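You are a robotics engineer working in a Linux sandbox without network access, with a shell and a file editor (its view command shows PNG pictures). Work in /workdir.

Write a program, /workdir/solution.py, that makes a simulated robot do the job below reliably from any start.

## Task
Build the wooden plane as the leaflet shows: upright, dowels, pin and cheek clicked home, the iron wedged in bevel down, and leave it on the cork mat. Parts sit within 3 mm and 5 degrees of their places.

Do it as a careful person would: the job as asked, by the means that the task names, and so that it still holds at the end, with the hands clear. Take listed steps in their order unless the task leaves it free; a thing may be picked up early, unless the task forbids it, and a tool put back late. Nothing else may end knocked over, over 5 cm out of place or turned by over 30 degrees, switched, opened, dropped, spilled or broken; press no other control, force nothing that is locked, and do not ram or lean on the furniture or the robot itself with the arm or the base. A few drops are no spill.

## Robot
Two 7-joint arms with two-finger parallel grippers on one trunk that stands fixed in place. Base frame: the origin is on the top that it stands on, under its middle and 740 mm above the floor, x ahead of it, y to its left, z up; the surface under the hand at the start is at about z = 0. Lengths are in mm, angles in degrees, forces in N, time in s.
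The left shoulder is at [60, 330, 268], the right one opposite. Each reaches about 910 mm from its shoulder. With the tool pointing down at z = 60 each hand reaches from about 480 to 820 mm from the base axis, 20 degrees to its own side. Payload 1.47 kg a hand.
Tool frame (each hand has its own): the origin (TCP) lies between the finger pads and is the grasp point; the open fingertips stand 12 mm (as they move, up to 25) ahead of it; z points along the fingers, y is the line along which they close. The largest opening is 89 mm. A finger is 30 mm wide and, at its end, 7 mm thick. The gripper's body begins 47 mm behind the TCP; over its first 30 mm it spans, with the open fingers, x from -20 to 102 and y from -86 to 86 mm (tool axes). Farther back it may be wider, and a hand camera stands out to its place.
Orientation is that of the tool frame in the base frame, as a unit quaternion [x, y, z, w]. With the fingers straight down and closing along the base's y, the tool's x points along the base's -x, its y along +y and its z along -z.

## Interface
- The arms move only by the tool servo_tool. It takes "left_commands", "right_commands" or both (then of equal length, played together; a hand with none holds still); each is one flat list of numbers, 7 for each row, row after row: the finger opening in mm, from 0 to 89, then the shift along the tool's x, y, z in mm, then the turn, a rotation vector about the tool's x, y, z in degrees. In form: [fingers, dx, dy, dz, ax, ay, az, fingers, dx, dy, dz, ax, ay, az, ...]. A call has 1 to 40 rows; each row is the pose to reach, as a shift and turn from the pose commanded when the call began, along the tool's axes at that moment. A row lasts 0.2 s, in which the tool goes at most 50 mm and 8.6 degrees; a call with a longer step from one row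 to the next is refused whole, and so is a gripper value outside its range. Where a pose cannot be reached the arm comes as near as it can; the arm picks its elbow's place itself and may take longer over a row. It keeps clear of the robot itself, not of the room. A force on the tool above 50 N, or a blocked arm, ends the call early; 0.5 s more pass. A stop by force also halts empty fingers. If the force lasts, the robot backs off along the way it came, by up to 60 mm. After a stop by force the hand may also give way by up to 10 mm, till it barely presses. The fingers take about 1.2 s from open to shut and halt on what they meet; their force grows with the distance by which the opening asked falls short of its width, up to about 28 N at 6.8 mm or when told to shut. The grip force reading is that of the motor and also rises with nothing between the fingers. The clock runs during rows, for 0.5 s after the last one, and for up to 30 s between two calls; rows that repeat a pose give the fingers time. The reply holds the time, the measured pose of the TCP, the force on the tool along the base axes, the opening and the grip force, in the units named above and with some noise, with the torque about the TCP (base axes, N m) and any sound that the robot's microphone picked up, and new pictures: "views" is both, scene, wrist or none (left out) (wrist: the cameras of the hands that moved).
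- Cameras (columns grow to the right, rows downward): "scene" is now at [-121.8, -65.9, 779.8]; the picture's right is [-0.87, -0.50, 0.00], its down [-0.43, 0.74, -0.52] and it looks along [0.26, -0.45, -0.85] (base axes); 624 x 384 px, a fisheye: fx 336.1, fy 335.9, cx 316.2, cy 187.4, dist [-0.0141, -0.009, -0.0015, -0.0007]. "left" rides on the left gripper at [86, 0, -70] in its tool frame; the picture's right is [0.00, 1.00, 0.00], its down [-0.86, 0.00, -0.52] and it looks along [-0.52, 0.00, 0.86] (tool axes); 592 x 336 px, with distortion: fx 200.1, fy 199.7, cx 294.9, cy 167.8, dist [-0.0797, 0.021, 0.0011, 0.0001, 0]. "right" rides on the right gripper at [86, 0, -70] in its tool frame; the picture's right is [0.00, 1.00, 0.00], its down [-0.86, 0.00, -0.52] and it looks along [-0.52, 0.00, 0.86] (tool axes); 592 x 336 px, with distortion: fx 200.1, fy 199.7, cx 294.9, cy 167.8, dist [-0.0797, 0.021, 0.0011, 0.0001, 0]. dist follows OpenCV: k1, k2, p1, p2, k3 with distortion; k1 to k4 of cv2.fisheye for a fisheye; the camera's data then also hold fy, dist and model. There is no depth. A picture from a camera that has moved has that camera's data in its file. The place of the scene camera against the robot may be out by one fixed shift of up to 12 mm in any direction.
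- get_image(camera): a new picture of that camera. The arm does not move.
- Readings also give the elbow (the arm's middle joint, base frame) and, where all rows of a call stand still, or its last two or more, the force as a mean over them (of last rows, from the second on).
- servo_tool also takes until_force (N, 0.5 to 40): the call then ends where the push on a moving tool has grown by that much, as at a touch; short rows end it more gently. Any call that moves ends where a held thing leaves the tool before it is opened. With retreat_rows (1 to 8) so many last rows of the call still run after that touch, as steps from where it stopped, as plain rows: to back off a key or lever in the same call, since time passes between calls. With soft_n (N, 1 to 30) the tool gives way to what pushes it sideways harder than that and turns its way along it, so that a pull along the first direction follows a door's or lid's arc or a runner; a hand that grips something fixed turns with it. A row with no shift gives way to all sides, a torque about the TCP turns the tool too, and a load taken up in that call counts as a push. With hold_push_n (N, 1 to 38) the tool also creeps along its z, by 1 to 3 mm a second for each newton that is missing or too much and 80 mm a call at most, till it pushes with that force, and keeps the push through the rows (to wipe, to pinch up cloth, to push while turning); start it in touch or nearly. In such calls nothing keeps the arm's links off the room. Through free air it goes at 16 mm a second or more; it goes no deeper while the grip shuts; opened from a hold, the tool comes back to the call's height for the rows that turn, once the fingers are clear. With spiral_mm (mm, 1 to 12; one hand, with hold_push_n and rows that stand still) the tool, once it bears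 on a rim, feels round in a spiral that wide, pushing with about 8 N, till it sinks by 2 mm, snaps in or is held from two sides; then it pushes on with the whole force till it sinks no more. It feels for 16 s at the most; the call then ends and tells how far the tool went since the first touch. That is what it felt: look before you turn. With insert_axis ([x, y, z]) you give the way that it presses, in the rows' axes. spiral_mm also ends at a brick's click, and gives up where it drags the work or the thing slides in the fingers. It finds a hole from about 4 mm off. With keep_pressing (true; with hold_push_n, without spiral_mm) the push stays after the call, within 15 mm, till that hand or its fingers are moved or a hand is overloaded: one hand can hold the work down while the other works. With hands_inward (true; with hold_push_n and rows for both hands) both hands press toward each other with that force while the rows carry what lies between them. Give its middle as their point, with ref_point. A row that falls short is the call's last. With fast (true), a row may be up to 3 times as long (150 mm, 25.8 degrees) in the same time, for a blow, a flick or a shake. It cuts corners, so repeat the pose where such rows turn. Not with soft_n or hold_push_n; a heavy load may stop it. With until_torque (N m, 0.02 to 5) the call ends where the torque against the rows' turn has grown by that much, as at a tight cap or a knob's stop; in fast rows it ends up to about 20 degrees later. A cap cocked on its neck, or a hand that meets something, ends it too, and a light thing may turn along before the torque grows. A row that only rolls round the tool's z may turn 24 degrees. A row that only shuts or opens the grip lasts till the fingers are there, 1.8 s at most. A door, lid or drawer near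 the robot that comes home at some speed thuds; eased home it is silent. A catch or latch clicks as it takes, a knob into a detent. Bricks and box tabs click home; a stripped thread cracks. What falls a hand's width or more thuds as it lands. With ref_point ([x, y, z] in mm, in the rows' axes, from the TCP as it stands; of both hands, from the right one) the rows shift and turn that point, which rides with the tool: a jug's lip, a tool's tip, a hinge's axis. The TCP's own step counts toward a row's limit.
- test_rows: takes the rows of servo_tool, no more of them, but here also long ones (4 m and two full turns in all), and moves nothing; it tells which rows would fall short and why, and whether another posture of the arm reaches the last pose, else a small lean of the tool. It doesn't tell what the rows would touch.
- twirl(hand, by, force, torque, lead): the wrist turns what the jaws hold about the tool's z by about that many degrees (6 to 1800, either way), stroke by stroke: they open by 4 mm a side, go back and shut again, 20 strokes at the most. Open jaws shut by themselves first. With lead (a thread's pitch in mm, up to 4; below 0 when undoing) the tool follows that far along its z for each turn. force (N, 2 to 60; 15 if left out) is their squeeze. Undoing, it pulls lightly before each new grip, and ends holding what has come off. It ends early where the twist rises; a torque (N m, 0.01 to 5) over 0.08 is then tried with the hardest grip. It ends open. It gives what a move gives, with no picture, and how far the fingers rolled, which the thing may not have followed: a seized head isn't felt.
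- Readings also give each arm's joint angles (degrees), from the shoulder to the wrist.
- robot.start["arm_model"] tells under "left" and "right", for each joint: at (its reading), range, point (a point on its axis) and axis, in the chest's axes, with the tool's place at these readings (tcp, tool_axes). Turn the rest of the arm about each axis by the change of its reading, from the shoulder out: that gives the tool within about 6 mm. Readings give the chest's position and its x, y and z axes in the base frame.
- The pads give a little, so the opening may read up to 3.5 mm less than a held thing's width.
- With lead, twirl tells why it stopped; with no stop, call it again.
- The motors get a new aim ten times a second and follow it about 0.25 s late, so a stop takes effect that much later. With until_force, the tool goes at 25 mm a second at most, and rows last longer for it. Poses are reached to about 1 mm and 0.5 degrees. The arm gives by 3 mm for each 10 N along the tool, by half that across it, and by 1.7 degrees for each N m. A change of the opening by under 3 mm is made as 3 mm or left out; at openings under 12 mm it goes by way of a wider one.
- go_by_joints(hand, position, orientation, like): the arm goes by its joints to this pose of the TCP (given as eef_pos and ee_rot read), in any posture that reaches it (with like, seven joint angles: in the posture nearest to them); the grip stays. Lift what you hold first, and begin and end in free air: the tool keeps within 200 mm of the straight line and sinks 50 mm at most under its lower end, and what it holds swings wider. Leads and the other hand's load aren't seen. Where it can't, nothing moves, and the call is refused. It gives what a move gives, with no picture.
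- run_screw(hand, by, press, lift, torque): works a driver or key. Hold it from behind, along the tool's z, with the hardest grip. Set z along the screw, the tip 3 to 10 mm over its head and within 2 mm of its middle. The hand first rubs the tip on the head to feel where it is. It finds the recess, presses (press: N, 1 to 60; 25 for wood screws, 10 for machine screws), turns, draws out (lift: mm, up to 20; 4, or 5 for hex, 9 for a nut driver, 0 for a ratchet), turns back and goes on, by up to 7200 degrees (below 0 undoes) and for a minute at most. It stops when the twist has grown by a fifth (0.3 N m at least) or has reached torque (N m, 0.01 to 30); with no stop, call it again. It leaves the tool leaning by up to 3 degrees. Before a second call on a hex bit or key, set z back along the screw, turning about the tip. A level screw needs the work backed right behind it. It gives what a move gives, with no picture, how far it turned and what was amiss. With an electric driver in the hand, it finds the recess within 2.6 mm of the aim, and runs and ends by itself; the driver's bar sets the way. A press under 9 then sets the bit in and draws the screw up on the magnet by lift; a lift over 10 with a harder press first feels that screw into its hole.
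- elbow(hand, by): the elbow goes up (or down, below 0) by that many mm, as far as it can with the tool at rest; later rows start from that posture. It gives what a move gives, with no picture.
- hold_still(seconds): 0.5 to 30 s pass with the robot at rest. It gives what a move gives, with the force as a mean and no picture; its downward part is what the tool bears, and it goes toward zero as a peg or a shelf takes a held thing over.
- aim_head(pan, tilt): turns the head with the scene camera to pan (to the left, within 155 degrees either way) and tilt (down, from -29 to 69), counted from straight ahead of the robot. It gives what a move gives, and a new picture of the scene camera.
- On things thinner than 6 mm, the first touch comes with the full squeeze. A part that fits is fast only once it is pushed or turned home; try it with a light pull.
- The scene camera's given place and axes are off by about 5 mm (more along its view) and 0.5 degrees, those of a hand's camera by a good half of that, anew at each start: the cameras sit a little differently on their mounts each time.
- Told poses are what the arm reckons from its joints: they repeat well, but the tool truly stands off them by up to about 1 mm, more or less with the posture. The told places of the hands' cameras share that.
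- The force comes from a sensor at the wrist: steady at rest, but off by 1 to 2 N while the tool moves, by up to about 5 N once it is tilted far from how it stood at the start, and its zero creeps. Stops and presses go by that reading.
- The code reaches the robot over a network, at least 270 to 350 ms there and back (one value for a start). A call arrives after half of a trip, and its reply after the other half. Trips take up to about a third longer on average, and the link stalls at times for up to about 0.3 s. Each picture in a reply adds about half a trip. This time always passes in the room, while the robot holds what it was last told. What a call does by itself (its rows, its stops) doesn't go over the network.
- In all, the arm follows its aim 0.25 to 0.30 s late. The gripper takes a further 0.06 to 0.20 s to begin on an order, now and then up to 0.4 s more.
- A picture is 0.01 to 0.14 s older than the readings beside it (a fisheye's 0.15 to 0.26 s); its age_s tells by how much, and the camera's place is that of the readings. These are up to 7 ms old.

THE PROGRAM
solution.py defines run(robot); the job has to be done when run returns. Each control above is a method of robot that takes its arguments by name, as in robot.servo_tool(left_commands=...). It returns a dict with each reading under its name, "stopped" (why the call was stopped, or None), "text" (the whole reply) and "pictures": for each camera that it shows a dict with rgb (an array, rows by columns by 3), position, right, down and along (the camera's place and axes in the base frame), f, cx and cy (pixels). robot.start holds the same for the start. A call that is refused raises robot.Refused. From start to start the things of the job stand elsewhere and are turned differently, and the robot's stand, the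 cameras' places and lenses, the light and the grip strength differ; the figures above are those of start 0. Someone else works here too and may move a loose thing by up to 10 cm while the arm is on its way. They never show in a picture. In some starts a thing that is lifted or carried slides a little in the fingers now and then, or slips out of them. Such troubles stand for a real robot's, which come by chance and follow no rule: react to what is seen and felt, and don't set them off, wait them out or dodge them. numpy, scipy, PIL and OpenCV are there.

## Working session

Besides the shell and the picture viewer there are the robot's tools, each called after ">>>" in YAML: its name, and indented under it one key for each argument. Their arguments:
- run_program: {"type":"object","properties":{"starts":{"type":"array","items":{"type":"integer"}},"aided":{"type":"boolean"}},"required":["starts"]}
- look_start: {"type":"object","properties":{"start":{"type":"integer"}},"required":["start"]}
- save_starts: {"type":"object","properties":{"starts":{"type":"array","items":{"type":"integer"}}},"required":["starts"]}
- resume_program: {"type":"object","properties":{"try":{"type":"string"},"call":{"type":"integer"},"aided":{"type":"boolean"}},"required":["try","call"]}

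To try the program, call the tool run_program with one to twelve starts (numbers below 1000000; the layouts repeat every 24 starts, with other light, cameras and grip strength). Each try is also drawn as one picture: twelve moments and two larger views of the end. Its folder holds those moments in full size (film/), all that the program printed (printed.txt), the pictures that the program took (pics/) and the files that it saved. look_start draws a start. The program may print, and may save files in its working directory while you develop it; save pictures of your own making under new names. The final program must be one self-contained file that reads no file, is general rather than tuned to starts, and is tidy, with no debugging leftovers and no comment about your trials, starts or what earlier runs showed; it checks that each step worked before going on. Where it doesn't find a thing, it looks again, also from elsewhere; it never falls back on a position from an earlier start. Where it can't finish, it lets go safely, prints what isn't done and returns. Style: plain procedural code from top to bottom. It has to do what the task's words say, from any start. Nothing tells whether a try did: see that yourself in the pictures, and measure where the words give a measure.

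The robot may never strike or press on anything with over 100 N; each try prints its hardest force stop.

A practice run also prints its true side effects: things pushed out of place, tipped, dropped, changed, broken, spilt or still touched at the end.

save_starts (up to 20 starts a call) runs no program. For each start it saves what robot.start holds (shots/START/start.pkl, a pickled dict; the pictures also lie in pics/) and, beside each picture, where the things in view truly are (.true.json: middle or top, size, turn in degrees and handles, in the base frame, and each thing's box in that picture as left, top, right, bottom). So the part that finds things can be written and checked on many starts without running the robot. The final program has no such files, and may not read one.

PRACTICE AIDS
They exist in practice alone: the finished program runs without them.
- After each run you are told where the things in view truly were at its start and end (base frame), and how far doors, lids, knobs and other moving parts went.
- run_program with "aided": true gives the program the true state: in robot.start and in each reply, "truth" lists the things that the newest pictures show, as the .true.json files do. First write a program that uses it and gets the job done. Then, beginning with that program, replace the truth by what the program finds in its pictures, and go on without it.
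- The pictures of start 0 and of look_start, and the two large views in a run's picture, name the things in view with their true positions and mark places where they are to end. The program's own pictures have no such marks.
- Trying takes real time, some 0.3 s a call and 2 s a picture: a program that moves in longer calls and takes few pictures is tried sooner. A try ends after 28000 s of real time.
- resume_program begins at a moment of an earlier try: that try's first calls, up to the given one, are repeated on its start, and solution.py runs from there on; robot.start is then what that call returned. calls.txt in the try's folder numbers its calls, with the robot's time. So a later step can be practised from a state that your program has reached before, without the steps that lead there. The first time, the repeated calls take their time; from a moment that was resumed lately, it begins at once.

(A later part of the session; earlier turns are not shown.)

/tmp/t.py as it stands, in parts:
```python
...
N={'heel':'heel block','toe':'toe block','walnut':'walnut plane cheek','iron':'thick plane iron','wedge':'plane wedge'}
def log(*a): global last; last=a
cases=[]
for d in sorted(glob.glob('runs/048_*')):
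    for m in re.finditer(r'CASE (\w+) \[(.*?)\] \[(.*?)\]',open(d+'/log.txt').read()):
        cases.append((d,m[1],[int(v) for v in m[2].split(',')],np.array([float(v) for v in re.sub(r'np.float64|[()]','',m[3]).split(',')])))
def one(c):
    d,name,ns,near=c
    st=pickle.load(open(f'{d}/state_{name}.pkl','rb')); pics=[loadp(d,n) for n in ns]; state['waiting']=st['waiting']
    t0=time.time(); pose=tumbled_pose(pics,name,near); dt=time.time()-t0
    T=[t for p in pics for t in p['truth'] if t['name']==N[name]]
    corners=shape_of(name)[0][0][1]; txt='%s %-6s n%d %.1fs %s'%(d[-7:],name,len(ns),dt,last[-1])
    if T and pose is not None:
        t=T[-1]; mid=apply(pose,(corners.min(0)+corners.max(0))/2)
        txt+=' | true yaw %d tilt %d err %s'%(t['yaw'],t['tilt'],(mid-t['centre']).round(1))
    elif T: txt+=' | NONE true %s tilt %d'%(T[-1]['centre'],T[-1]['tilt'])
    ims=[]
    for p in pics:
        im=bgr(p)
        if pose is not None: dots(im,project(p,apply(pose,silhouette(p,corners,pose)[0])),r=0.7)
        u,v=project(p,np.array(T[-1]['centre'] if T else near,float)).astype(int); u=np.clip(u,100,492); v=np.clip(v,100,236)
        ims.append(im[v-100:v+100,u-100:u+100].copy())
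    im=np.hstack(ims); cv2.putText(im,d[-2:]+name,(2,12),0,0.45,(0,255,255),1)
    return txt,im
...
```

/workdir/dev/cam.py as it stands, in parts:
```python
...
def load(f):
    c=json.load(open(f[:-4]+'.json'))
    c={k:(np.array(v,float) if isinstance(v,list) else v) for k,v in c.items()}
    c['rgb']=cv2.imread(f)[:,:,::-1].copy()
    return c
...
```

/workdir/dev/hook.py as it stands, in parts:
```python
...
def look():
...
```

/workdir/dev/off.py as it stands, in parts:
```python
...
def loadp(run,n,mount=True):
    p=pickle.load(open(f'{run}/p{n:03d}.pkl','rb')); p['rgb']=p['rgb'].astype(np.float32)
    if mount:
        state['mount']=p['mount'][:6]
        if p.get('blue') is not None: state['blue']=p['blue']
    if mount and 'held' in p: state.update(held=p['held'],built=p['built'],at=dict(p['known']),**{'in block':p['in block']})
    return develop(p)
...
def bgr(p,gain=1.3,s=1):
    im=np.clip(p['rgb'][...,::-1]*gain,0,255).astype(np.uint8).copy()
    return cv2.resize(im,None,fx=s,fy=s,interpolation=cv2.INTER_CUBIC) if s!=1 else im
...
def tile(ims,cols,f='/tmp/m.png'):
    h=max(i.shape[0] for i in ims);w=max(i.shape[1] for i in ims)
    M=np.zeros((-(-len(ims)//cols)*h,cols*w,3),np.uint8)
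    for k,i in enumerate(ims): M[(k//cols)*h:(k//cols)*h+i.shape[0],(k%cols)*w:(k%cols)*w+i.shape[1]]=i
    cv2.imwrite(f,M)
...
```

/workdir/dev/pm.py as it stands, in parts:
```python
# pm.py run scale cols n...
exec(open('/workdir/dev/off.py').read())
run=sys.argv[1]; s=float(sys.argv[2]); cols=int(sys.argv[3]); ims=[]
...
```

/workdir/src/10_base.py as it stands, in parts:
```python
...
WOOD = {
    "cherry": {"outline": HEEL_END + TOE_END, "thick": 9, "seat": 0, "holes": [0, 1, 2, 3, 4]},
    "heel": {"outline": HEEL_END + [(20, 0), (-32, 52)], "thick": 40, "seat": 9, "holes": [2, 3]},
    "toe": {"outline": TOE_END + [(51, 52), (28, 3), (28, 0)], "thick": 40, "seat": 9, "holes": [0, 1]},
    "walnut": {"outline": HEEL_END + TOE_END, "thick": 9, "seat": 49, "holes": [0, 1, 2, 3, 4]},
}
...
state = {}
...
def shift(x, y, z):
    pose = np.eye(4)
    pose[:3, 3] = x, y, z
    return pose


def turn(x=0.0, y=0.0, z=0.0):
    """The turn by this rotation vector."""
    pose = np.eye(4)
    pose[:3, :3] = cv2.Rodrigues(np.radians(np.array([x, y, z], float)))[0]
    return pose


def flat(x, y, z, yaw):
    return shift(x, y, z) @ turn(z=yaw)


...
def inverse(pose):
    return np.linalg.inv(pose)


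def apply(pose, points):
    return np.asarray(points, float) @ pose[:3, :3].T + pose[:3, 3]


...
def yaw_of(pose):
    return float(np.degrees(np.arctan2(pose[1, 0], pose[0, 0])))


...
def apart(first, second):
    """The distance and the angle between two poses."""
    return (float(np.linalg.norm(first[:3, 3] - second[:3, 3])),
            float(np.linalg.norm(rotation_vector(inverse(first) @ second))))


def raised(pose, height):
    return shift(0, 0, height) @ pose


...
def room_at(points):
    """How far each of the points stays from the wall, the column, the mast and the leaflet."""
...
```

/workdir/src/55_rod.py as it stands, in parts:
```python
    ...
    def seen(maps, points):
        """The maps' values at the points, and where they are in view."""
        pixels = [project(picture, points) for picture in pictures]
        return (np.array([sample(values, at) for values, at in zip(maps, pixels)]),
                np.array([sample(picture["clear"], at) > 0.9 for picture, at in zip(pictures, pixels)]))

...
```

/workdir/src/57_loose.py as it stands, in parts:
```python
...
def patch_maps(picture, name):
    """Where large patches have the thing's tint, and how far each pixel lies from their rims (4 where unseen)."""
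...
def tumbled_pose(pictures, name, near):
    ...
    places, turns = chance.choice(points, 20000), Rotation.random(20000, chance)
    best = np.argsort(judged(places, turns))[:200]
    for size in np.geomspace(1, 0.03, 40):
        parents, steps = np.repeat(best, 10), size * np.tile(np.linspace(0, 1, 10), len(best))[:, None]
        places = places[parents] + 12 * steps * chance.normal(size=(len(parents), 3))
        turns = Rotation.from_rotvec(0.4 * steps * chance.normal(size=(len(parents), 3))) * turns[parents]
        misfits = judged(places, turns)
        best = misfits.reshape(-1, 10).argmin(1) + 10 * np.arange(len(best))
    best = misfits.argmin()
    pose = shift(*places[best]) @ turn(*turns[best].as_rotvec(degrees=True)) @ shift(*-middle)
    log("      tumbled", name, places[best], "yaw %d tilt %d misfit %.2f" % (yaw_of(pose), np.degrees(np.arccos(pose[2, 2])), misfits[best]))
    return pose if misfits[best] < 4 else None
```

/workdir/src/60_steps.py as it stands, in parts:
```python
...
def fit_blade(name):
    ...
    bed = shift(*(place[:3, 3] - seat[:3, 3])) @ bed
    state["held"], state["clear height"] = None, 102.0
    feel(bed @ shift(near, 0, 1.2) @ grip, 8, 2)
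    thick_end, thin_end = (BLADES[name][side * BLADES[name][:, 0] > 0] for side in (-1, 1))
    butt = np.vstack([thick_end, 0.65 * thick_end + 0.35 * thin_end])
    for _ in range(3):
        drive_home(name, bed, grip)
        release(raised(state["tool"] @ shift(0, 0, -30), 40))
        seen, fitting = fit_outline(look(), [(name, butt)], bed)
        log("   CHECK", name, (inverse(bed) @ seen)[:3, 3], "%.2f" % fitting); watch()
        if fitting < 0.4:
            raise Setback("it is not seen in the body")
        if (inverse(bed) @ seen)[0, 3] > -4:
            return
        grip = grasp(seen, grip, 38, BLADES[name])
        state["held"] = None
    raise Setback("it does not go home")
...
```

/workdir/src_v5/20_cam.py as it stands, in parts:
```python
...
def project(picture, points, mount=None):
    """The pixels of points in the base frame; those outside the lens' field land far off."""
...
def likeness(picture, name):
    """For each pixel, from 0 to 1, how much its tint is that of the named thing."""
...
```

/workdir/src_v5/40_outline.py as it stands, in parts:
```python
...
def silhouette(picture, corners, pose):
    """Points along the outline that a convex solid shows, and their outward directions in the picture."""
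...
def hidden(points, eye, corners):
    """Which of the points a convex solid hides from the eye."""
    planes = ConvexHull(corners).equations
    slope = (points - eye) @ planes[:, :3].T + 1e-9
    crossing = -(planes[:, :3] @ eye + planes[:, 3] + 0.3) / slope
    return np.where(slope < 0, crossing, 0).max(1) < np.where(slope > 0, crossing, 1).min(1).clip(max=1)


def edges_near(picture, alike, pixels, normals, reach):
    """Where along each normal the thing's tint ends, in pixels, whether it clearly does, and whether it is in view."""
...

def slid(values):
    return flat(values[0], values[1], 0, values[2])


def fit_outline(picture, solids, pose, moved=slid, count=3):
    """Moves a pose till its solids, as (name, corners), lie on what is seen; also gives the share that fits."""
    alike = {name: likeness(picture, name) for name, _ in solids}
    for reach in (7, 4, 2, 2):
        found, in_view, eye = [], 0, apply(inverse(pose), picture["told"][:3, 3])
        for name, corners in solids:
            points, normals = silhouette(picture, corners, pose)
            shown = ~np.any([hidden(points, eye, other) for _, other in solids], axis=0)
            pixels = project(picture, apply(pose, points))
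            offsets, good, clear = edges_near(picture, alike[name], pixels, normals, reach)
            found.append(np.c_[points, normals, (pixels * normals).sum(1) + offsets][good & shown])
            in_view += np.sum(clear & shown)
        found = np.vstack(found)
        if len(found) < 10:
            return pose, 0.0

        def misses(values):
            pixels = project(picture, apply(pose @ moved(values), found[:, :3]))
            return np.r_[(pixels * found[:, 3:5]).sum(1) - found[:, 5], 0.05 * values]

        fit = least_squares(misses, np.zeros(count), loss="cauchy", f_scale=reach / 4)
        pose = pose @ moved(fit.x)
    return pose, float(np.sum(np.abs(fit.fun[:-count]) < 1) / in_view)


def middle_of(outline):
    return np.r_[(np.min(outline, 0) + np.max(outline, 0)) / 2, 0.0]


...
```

```bash
cd /workdir; grep -v "^[0-9]\|look\|costs" runs/048_start15/log.txt | cut -c1-200 | head -40
```

```text
   mount 5 0.14703070457716774 [ 0.34  0.63  1.07 -0.01  0.18 -0.04]
   found cherry [ 189.67 -336.02    4.  ] -90.99 ERR [-0.33  0.53] 0.0
   found cherry [ 234.49 -329.48    4.  ] -90.50 ERR [-0.51  1.3 ] -0.5
==== PART walnut
   found walnut [ -35.67 -564.81    0.  ] -85.98 ERR [-0.73  1.02] 0.0
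   ALL thick plane iron [233.0, -602.0, 18.0] yaw -119 tilt 0 z [16.0, 20.0] | plane wedge [186.0, -547.0, 25.0] yaw -119 tilt 24 z [-2.0, 52.0] | walnut plane cheek [224.0, -489.0, 14.0] yaw -23 tilt
Traceback (most recent call last):
  File "solution.py", line 1531, in run
    pose=tumbled_pose(pics,name,state['let go'][:3,3])
  File "solution.py", line 1023, in tumbled_pose
    points = space[(votes.min(0) > 0.5) & (votes.max(0) > 0.9) & (room_at(space) > 5)]
                                                                  ~~~~~~~^^^^^^^
  File "solution.py", line 194, in room_at
    room = np.minimum(points[:, 1] - WALL_Y, np.linalg.norm(points[:, :2] - COLUMN, axis=1) - 45)
                                                            ~~~~~~~~~~~~~~^~~~~~~~
ValueError: operands could not be broadcast together with shapes (2020,2,3) (2,) 

==== PART iron
   spot iron [ 231.91 -601.58   16.  ] -118.70 share 0.96
   found iron [ 231.91 -601.58   16.  ] -118.70 ERR [-1.09  0.42] 0.3
   ALL cherry plane cheek [261.0, -331.0, 9.0] yaw -90 tilt 0 z [4.0, 13.0] | thick plane iron [310.0, -387.0, 11.0] yaw -47 tilt 10 z [-1.0, 23.0] | walnut plane cheek [224.0, -489.0, 14.0] yaw -23 t
Traceback (most recent call last):
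  File "solution.py", line 1531, in run
    pose=tumbled_pose(pics,name,state['let go'][:3,3])
  File "solution.py", line 1023, in tumbled_pose
    points = space[(votes.min(0) > 0.5) & (votes.max(0) > 0.9) & (room_at(space) > 5)]
                                                                  ~~~~~~~^^^^^^^
  File "solution.py", line 194, in room_at
    room = np.minimum(points[:, 1] - WALL_Y, np.linalg.norm(points[:, :2] - COLUMN, axis=1) - 45)
                                                            ~~~~~~~~~~~~~~^~~~~~~~
ValueError: operands could not be broadcast together with shapes (2020,2,3) (2,) 

==== PART wedge
   spot wedge [ 184.88 -549.15   16.  ] 61.89 share 0.76
   found wedge [ 184.88 -549.15   16.  ] 61.89 ERR [-2.12 -2.15] -179.1
   spot wedge [ 186.78 -545.2    16.  ] 61.10 share 0.82
   found wedge [ 186.78 -545.2    16.  ] 61.10 ERR [-0.22  1.8 ] -179.9
   ALL thick plane iron [310.0, -387.0, 11.0] yaw -47 tilt 10 z [-1.0, 23.0] | plane wedge [297.0, -410.0, 19.0] yaw 108 tilt 177 z [7.0, 31.0] | walnut plane cheek [223.0, -489.0, 7.0] yaw -25 tilt 2
Traceback (most recent call last):
  File "solution.py", line 1531, in run
```

```bash
cd /workdir; python - <<'E'
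p='src/57_loose.py'; s=open(p).read()
s=s.replace("points = space[(votes.min(0) > 0.5) & (votes.max(0) > 0.9) & (room_at(space) > 5)]","points = space[(votes.min(0) > 0.5) & (votes.max(0) > 0.9)]\n    points = points[room_at(points) > 5]")
open(p,'w').write(s)
p='/tmp/t.py'; s=open(p).read()
a=s.index("    for m in re.finditer"); b=s.index("def one")
s=s[:a]+'''    for part in open(d+'/log.txt').read().split('==== PART ')[1:]:
        ns=[int(v) for v in re.findall(r'look (\\d+) views_round',part)]
        if ns: cases.append((d,part.split()[0],ns,None))
'''+s[b:]
s=s.replace("st=pickle.load(open(f'{d}/state_{name}.pkl','rb')); pics=[loadp(d,n) for n in ns]; state['waiting']=st['waiting']","pics=[loadp(d,n) for n in ns]; state['waiting']={}; near=pics[0]['tool'][:3,3]; state['at'].setdefault('block',shift(900,0,0))")
open(p,'w').write(s)
E
OMP_NUM_THREADS=1 python /tmp/t.py
```

```text
start12 walnut n3 2.5s yaw -49 tilt 11 misfit 0.63 | true yaw -49 tilt 0 err [-1.6 -0.3 -0.7]
start12 toe    n3 1.8s yaw -100 tilt 90 misfit 0.82 | true yaw -101 tilt 90 err [0.2 5.1 9.5]
start12 heel   n3 1.7s yaw -134 tilt 11 misfit 0.35 | true yaw -134 tilt 11 err [-0.1 -0.7 -0. ]
start13 walnut n3 2.2s yaw 45 tilt 4 misfit 2.69 | true yaw -133 tilt 6 err [ 1.7  2.9 -4.1]
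start13 iron   n3 2.0s yaw -168 tilt 2 misfit 0.35 | true yaw 12 tilt 0 err [ 0.2 -1.   1.4]
start13 toe    n3 1.9s yaw -6 tilt 13 misfit 1.47 | true yaw -3 tilt 0 err [0.5 2.1 6.3]
start13 heel   n3 1.9s yaw -89 tilt 87 misfit 1.02 | true yaw -84 tilt 90 err [-2.3 -0.8  1.7]
start14 walnut n3 1.9s yaw -10 tilt 8 misfit 0.46 | true yaw -10 tilt 4 err [-1.5 -0.6 -0.3]
start14 iron   n3 1.7s yaw -73 tilt 6 misfit 0.48 | true yaw 108 tilt 2 err [ 1.2 -1.2  1.1]
start14 wedge  n3 1.7s yaw -153 tilt 5 misfit 0.46 | true yaw -153 tilt 6 err [ 0.1 -2.4  4.2]
start14 toe    n3 2.2s yaw -77 tilt 67 misfit 2.27 | true yaw -74 tilt 180 err [182.7 634.7 761.9]
start14 heel   n3 2.2s yaw 65 tilt 95 misfit 1.90 | true yaw 70 tilt 90 err [-0.7  1.   3.9]
start15 walnut n3 2.3s yaw -24 tilt 23 misfit 0.65 | true yaw -23 tilt 16 err [-1.2  2.2 -0.3]
start15 iron   n3 1.8s yaw 132 tilt 7 misfit 0.35 | true yaw -47 tilt 10 err [-0.3  1.4  0.9]
start15 wedge  n3 1.6s yaw 107 tilt 4 misfit 0.52 | true yaw 108 tilt 177 err [-0.2  1.   2.1]
start15 toe    n3 2.4s yaw -88 tilt 125 misfit 2.26 | true yaw -135 tilt 175 err [ 79.9 110.7  12. ]
start16 walnut n3 2.1s yaw -3 tilt 19 misfit 0.77 | true yaw -3 tilt 7 err [-0.5  0.1  4.4]
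start16 iron   n3 1.9s yaw 166 tilt 5 misfit 0.62 | true yaw 165 tilt 4 err [ 1.4 -1.3  1.3]
start16 wedge  n3 1.8s yaw 165 tilt 26 misfit 0.68 | true yaw 169 tilt 5 err [0.9 2.5 2.8]
start16 toe    n3 2.1s yaw -63 tilt 171 misfit 1.16 | true yaw -56 tilt 180 err [-2.7 -0.9  1.6]
start16 heel   n3 1.5s yaw -55 tilt 4 misfit 2.05 | true yaw -50 tilt 4 err [ 0.8 -3.1  6.6]
start17 walnut n3 1.9s yaw 24 tilt 4 misfit 0.90 | true yaw 24 tilt 1 err [-0.7 -1.3 -0.2]
start17 iron   n3 1.5s yaw -24 tilt 9 misfit 0.40 | true yaw -25 tilt 5 err [ 0.2 -1.1  1.6]
start17 wedge  n3 1.5s yaw 70 tilt 6 misfit 0.57 | true yaw 70 tilt 14 err [-1.7 -0.8 -0.7]
start17 toe    n3 1.7s yaw -108 tilt 177 misfit 0.39 | true yaw -109 tilt 180 err [ 1.2 -1.2  2.1]
start17 heel   n3 2.4s yaw -103 tilt 94 misfit 1.89 | true yaw 76 tilt 90 err [-3.3 -1.3  1.9]
start18 walnut n3 2.5s yaw 42 tilt 6 misfit 0.64 | true yaw 42 tilt 5 err [ 1.  -0.7  4.6]
start18 iron   n3 2.0s yaw -86 tilt 78 misfit 1.96 | true yaw 156 tilt 14 err [158.6  52.3   3.7]
start18 wedge  n3 2.0s yaw -84 tilt 170 misfit 0.29 | true yaw -84 tilt 4 err [-0.2  0.6 -4.6]
start18 toe    n3 2.1s yaw 150 tilt 83 misfit 1.84 | true yaw 23 tilt 90 err [-2.6  1.9  2.7]
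start18 heel   n3 1.6s yaw -74 tilt 151 misfit 3.22 | true yaw -78 tilt 90 err [-10.3  -1.3  -0.8]
start19 walnut n3 2.1s yaw -9 tilt 8 misfit 0.49 | true yaw -9 tilt 4 err [-1.5  1.4  1.4]
start19 iron   n3 2.1s yaw 4 tilt 7 misfit 0.46 | true yaw -174 tilt 4 err [ 0.3 -0.8  2.3]
start19 wedge  n3 2.0s yaw 165 tilt 162 misfit 0.38 | true yaw 167 tilt 20 err [ 2.3 -0.4 -4.9]
start19 toe    n3 2.3s yaw 155 tilt 84 misfit 0.66 | true yaw 167 tilt 90 err [ 0.7 -0.6  2.2]
start19 heel   n3 2.0s yaw 75 tilt 91 misfit 1.24 | true yaw 76 tilt 90 err [ 1.8 -1.4  2.7]
```

View /tmp/m.png

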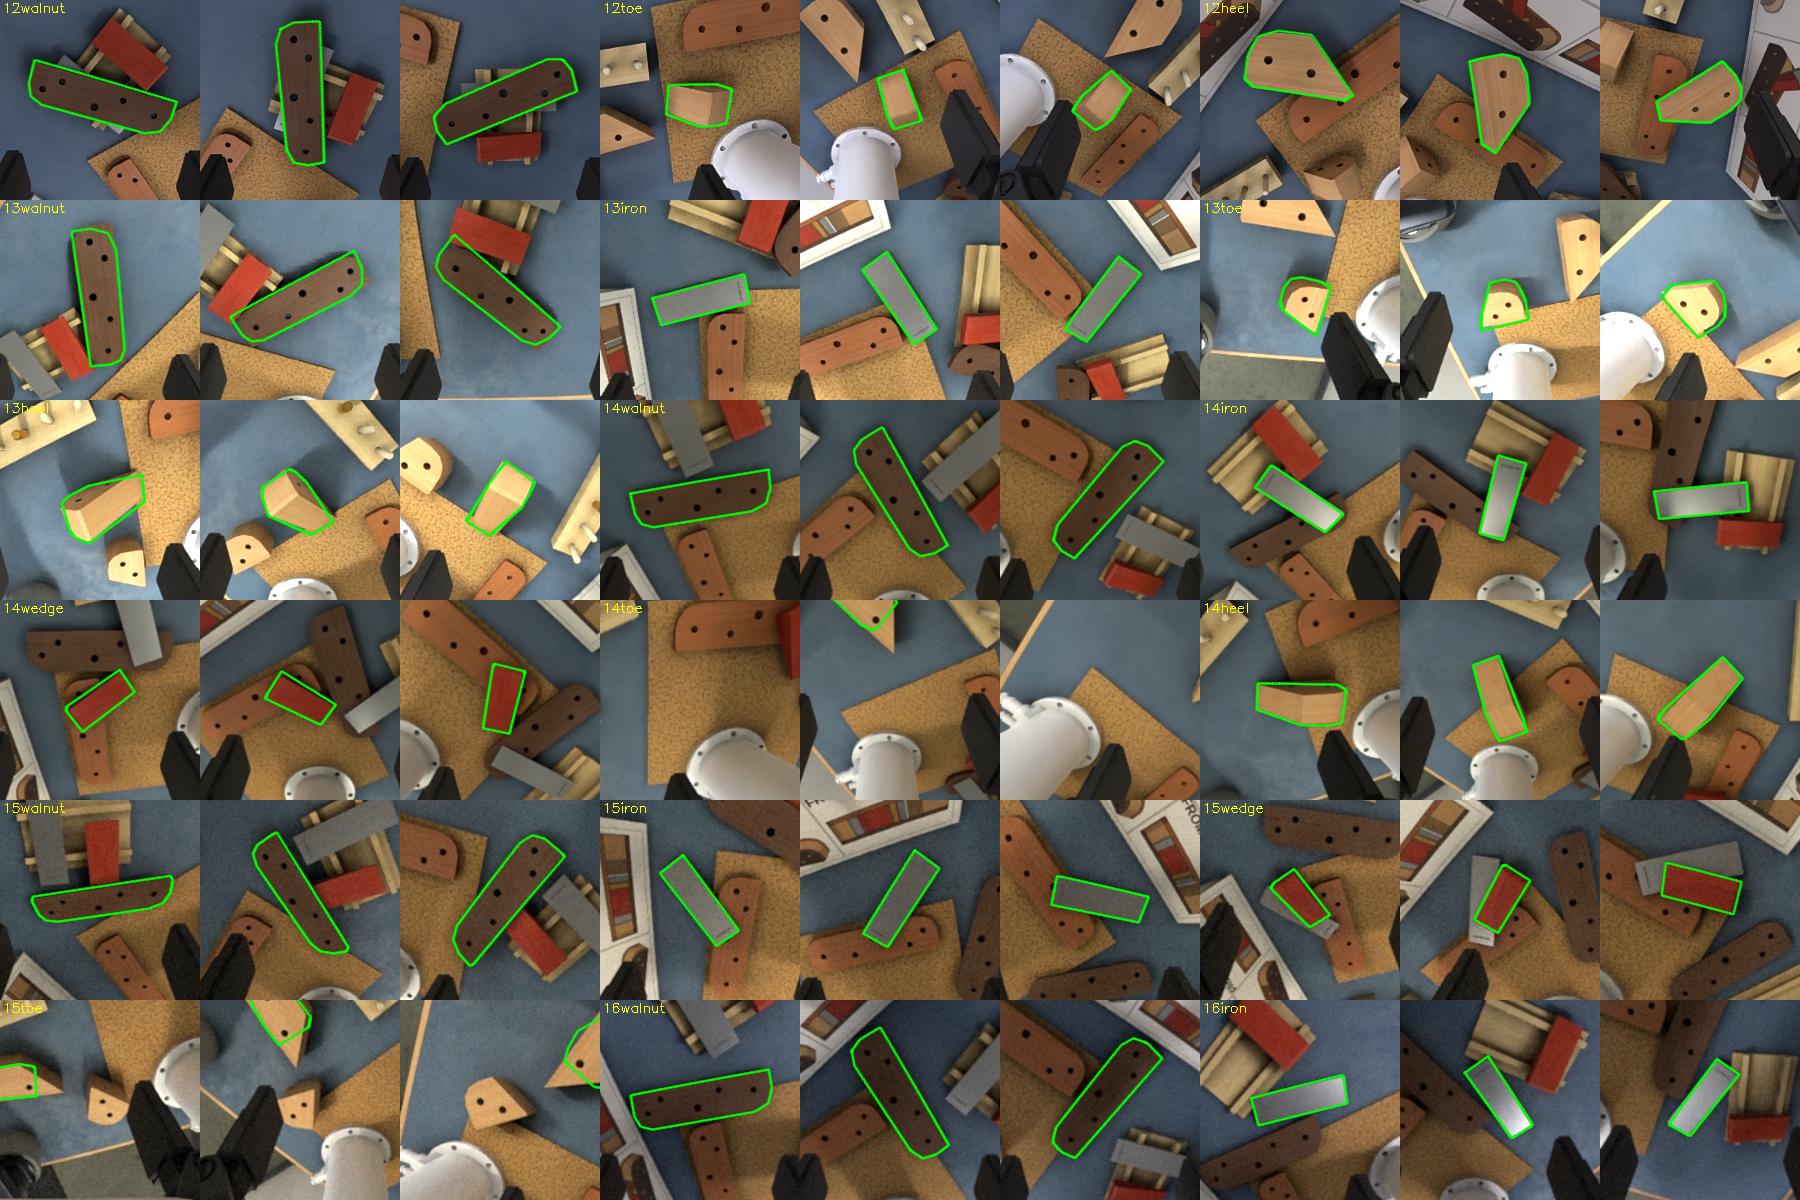

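```bash
cd /workdir; python - <<'E'
import re
p='src/40_outline.py'; s=open(p).read()
a=s.index("def slid(values):"); b=s.index("def middle_of(")
s=s[:a]+'''def edges_seen(picture, alike, solids, pose, reach):
    """Rows of (point on the solids' outline, its normal in the picture, the edge's place along that), and how many could be seen."""
    found, in_view, eye = [], 0, apply(inverse(pose), picture["told"][:3, 3])
    for name, corners in solids:
        points, normals = silhouette(picture, corners, pose)
        shown = ~np.any([hidden(points, eye, other) for _, other in solids], axis=0)
        pixels = project(picture, apply(pose, points))
        offsets, good, clear = edges_near(picture, alike[name], pixels, normals, reach)
        found.append(np.c_[points, normals, (pixels * normals).sum(1) + offsets][good & shown])
        in_view += np.sum(clear & shown)
    return np.vstack(found), in_view


def fit_outline(pictures, solids, pose, tilting=False):
    """Moves a pose till its solids, as (name, corners), lie on what is seen; also gives the share that fits."""
    def moved(values):
        return pose @ (shift(*values[:3]) @ turn(*values[3:]) if tilting else flat(*values[:2], 0, values[2]))

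    def misses(values):
        gaps = [(project(picture, apply(moved(values), rows[:, :3])) * rows[:, 3:5]).sum(1) - rows[:, 5]
                for picture, rows in zip(pictures, found)]
        return np.r_[np.concatenate(gaps), 0.05 * values]

    count = 6 if tilting else 3
    alikes = [{name: likeness(picture, name) for name, _ in solids} for picture in pictures]
    for reach in (7, 4, 2, 2):
        found, in_view = zip(*(edges_seen(picture, alike, solids, pose, reach) for picture, alike in zip(pictures, alikes)))
        if sum(map(len, found)) < 10:
            return pose, 0.0
        fit = least_squares(misses, np.zeros(count), loss="cauchy", f_scale=reach / 4)
        pose = moved(fit.x)
    return pose, float(np.sum(np.abs(fit.fun[:-count]) < 1) / sum(in_view))


'''+s[b:]
open(p,'w').write(s)
for p in ('src/50_find.py','src/60_steps.py'):
    s=open(p).read()
    s=s.replace("fit_outline(picture,","fit_outline([picture],").replace("fit_outline(look(),","fit_outline([look()],")
    open(p,'w').write(s)
p='src/57_loose.py'; s=open(p).read()
a=s.index("    best = misfits.argmin()")
s=s[:a]+'''    starts = []
    for k in best[np.argsort(misfits[best])]:
        start = shift(*places[k]) @ turn(*turns[k].as_rotvec(degrees=True))
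        if len(starts) < 10 and all(max(apart(start, other)) > 15 for other in starts):
            starts.append(start)
    fits = [fit_outline(pictures, [(name, corners - middle)], start, True) for start in starts]
    pose, fitting = max(fits, key=lambda fit: fit[1])
    log("      tumbled", name, pose[:3, 3], "yaw %d tilt %d misfit %.2f rank %d" % (yaw_of(pose), np.degrees(np.arccos(pose[2, 2])), misfits.min(), np.argmax([f[1] for f in fits])) + str(np.sort([f[1] for f in fits])[::-1][:3]))
    return pose @ shift(*-middle) if fitting > 0.4 else None
'''
open(p,'w').write(s)
p='/tmp/t.py'; s=open(p).read()
s=s.replace("    t0=time.time();","""    if name in('heel','toe'):
        o='toe' if name=='heel' else 'heel'; t=[t for p in pics for t in p['truth'] if t['name']==N[o]]
        if t and t[-1]['tilt']<5: state['waiting'][o]=raised(flat(*t[-1]['centre'],t[-1]['yaw'])@shift(*-middle_of(WOOD[o]['outline'])),-20)
    t0=time.time();""")
open(p,'w').write(s)
E
OMP_NUM_THREADS=1 python /tmp/t.py
```

```text
start12 walnut n3 5.5s yaw -49 tilt 8 misfit 0.63 rank 5[0.89 0.88 0.87] | true yaw -49 tilt 0 err [-0.2  0.5  1.4]
start12 toe    n3 5.2s yaw -101 tilt 89 misfit 0.82 rank 5[0.82 0.8  0.8 ] | true yaw -101 tilt 90 err [-0.6 -0.3  0.2]
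start12 heel   n3 5.3s yaw -133 tilt 10 misfit 0.35 rank 0[0.89 0.89 0.88] | true yaw -134 tilt 11 err [-0.   0.2  0.8]
start13 walnut n3 5.7s yaw -133 tilt 12 misfit 2.69 rank 2[0.91 0.9  0.9 ] | true yaw -133 tilt 6 err [-0.1 -0.2  2.1]
start13 iron   n3 4.2s yaw -168 tilt 2 misfit 0.35 rank 0[0.99 0.99 0.99] | true yaw 12 tilt 0 err [ 0.1 -0.3  1. ]
start13 toe    n3 5.9s yaw -4 tilt 1 misfit 1.27 rank 0[0.76 0.76 0.59] | true yaw -3 tilt 0 err [-1.2 -0.  -0.1]
start13 heel   n3 5.7s yaw -84 tilt 89 misfit 1.01 rank 3[0.79 0.77 0.77] | true yaw -84 tilt 90 err [-1.   0.1 -0.2]
start14 walnut n3 4.9s yaw -10 tilt 8 misfit 0.46 rank 0[0.95 0.95 0.95] | true yaw -10 tilt 4 err [-0.3 -0.7  0.4]
start14 iron   n3 4.3s yaw 107 tilt 2 misfit 0.48 rank 2[1. 1. 1.] | true yaw 108 tilt 2 err [ 0.6 -0.7  0.8]
start14 wedge  n3 4.0s yaw -154 tilt 1 misfit 0.46 rank 0[0.82 0.81 0.8 ] | true yaw -153 tilt 6 err [-0.8 -0.8  4.2]
start14 toe    n3 6.2s yaw 110 tilt 98 misfit 5.64 rank 2[0.44 0.42 0.32] | true yaw -74 tilt 180 err [305.4 552.  742.8]
start14 heel   n3 4.5s yaw 68 tilt 90 misfit 1.90 rank 7[0.76 0.75 0.75] | true yaw 70 tilt 90 err [-1.1 -0.3 -0.1]
start15 walnut n3 4.3s yaw -23 tilt 24 misfit 0.65 rank 4[0.83 0.83 0.83] | true yaw -23 tilt 16 err [-0.6  2.3  2.2]
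start15 iron   n3 3.9s yaw 133 tilt 12 misfit 0.35 rank 0[0.99 0.99 0.99] | true yaw -47 tilt 10 err [0.1 1.2 1.2]
start15 wedge  n3 4.1s yaw -72 tilt 177 misfit 0.52 rank 1[0.86 0.86 0.86] | true yaw 108 tilt 177 err [ 0.3  0.4 -4.7]
start15 toe    n3 5.5s yaw -134 tilt 174 misfit 2.82 rank 1[0.78 0.78 0.58] | true yaw -135 tilt 175 err [-0.7 -0.4 -0.4]
start16 walnut n3 4.1s yaw -3 tilt 16 misfit 0.77 rank 8[0.89 0.89 0.89] | true yaw -3 tilt 7 err [ 0.8 -0.2  0.6]
start16 iron   n3 4.0s yaw -15 tilt 3 misfit 0.62 rank 1[0.99 0.98 0.66] | true yaw 165 tilt 4 err [ 0.4 -0.1 -0.2]
start16 wedge  n3 4.1s yaw 169 tilt 5 misfit 0.68 rank 6[0.92 0.91 0.91] | true yaw 169 tilt 5 err [-1.   0.   3.4]
start16 toe    n3 4.6s yaw -55 tilt 179 misfit 1.16 rank 0[0.82 0.82 0.82] | true yaw -56 tilt 180 err [-1.4 -1.7 -1.1]
start16 heel   n3 6.1s yaw -50 tilt 4 misfit 2.05 rank 0[0.86 0.86 0.58] | true yaw -50 tilt 4 err [-0.9 -0.6  0.7]
start17 walnut n3 5.6s yaw 24 tilt 10 misfit 0.90 rank 0[0.83 0.82 0.82] | true yaw 24 tilt 1 err [-1.4 -0.5  0.9]
start17 iron   n3 4.7s yaw 155 tilt 4 misfit 0.40 rank 1[0.97 0.97 0.97] | true yaw -25 tilt 5 err [-0.1 -0.1  0.6]
start17 wedge  n3 4.1s yaw 73 tilt 11 misfit 0.57 rank 8[0.84 0.83 0.83] | true yaw 70 tilt 14 err [-0.2  0.2  4. ]
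start17 toe    n3 5.1s yaw -108 tilt 179 misfit 0.38 rank 0[0.81 0.81 0.8 ] | true yaw -109 tilt 180 err [ 0.5 -0.7 -0. ]
start17 heel   n3 5.8s yaw 76 tilt 90 misfit 1.89 rank 1[0.9  0.89 0.64] | true yaw 76 tilt 90 err [-1.5 -0.3 -0.8]
start18 walnut n3 5.3s yaw 42 tilt 6 misfit 0.64 rank 7[0.91 0.91 0.91] | true yaw 42 tilt 5 err [0.1 0.  0.7]
start18 iron   n3 5.1s yaw 93 tilt 82 misfit 1.96 rank 4[0.79 0.78 0.7 ] | true yaw 156 tilt 14 err [158.2  57.6   3.4]
start18 wedge  n3 3.7s yaw -84 tilt 171 misfit 0.29 rank 2[0.92 0.92 0.91] | true yaw -84 tilt 4 err [-0.3  0.9 -4.1]
start18 toe    n3 5.1s yaw 111 tilt 89 misfit 1.74 rank 0[0.72 0.5  0.48] | true yaw 23 tilt 90 err [-0.9  0.4 -0.7]
start18 heel   n3 6.6s yaw -76 tilt 72 misfit 3.22 rank 1[0.37 0.3  0.3 ] | NONE true [191.0, -236.0, 30.0] tilt 90
start19 walnut n3 4.9s yaw -9 tilt 6 misfit 0.49 rank 2[0.92 0.92 0.92] | true yaw -9 tilt 4 err [0.4 0.3 1. ]
start19 iron   n3 3.9s yaw 5 tilt 4 misfit 0.46 rank 0[1.   1.   0.99] | true yaw -174 tilt 4 err [ 0.2 -0.8  1.3]
start19 wedge  n3 4.0s yaw 165 tilt 155 misfit 0.38 rank 0[0.94 0.94 0.92] | true yaw 167 tilt 20 err [ 2.  -0.3 -4.1]
start19 toe    n3 4.7s yaw 164 tilt 88 misfit 0.67 rank 0[0.78 0.66 0.66] | true yaw 167 tilt 90 err [-0.6 -1.4 -1.4]
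start19 heel   n3 5.4s yaw 75 tilt 90 misfit 1.24 rank 2[0.84 0.83 0.83] | true yaw 76 tilt 90 err [ 1.5 -0.8  0.9]
```

```bash
cd /workdir; cat > /tmp/v.py <<'E'
exec(open('/workdir/dev/off.py').read())
import re
ims=[]
d='runs/048_start18'
for part in open(d+'/log.txt').read().split('==== PART ')[1:]:
    name=part.split()[0]
    if name in('iron','heel'):
        for n in re.findall(r'look (\d+) views_round',part):
            p=loadp(d,int(n)); l=(patch_maps(p,name)[0]*255).astype(np.uint8); ims+=[bgr(p),np.dstack([l,l,l])]
tile([cv2.resize(i,None,fx=.6,fy=.6,interpolation=cv2.INTER_AREA) for i in ims],4)
E
python /tmp/v.py
```

```text
(no output)
```

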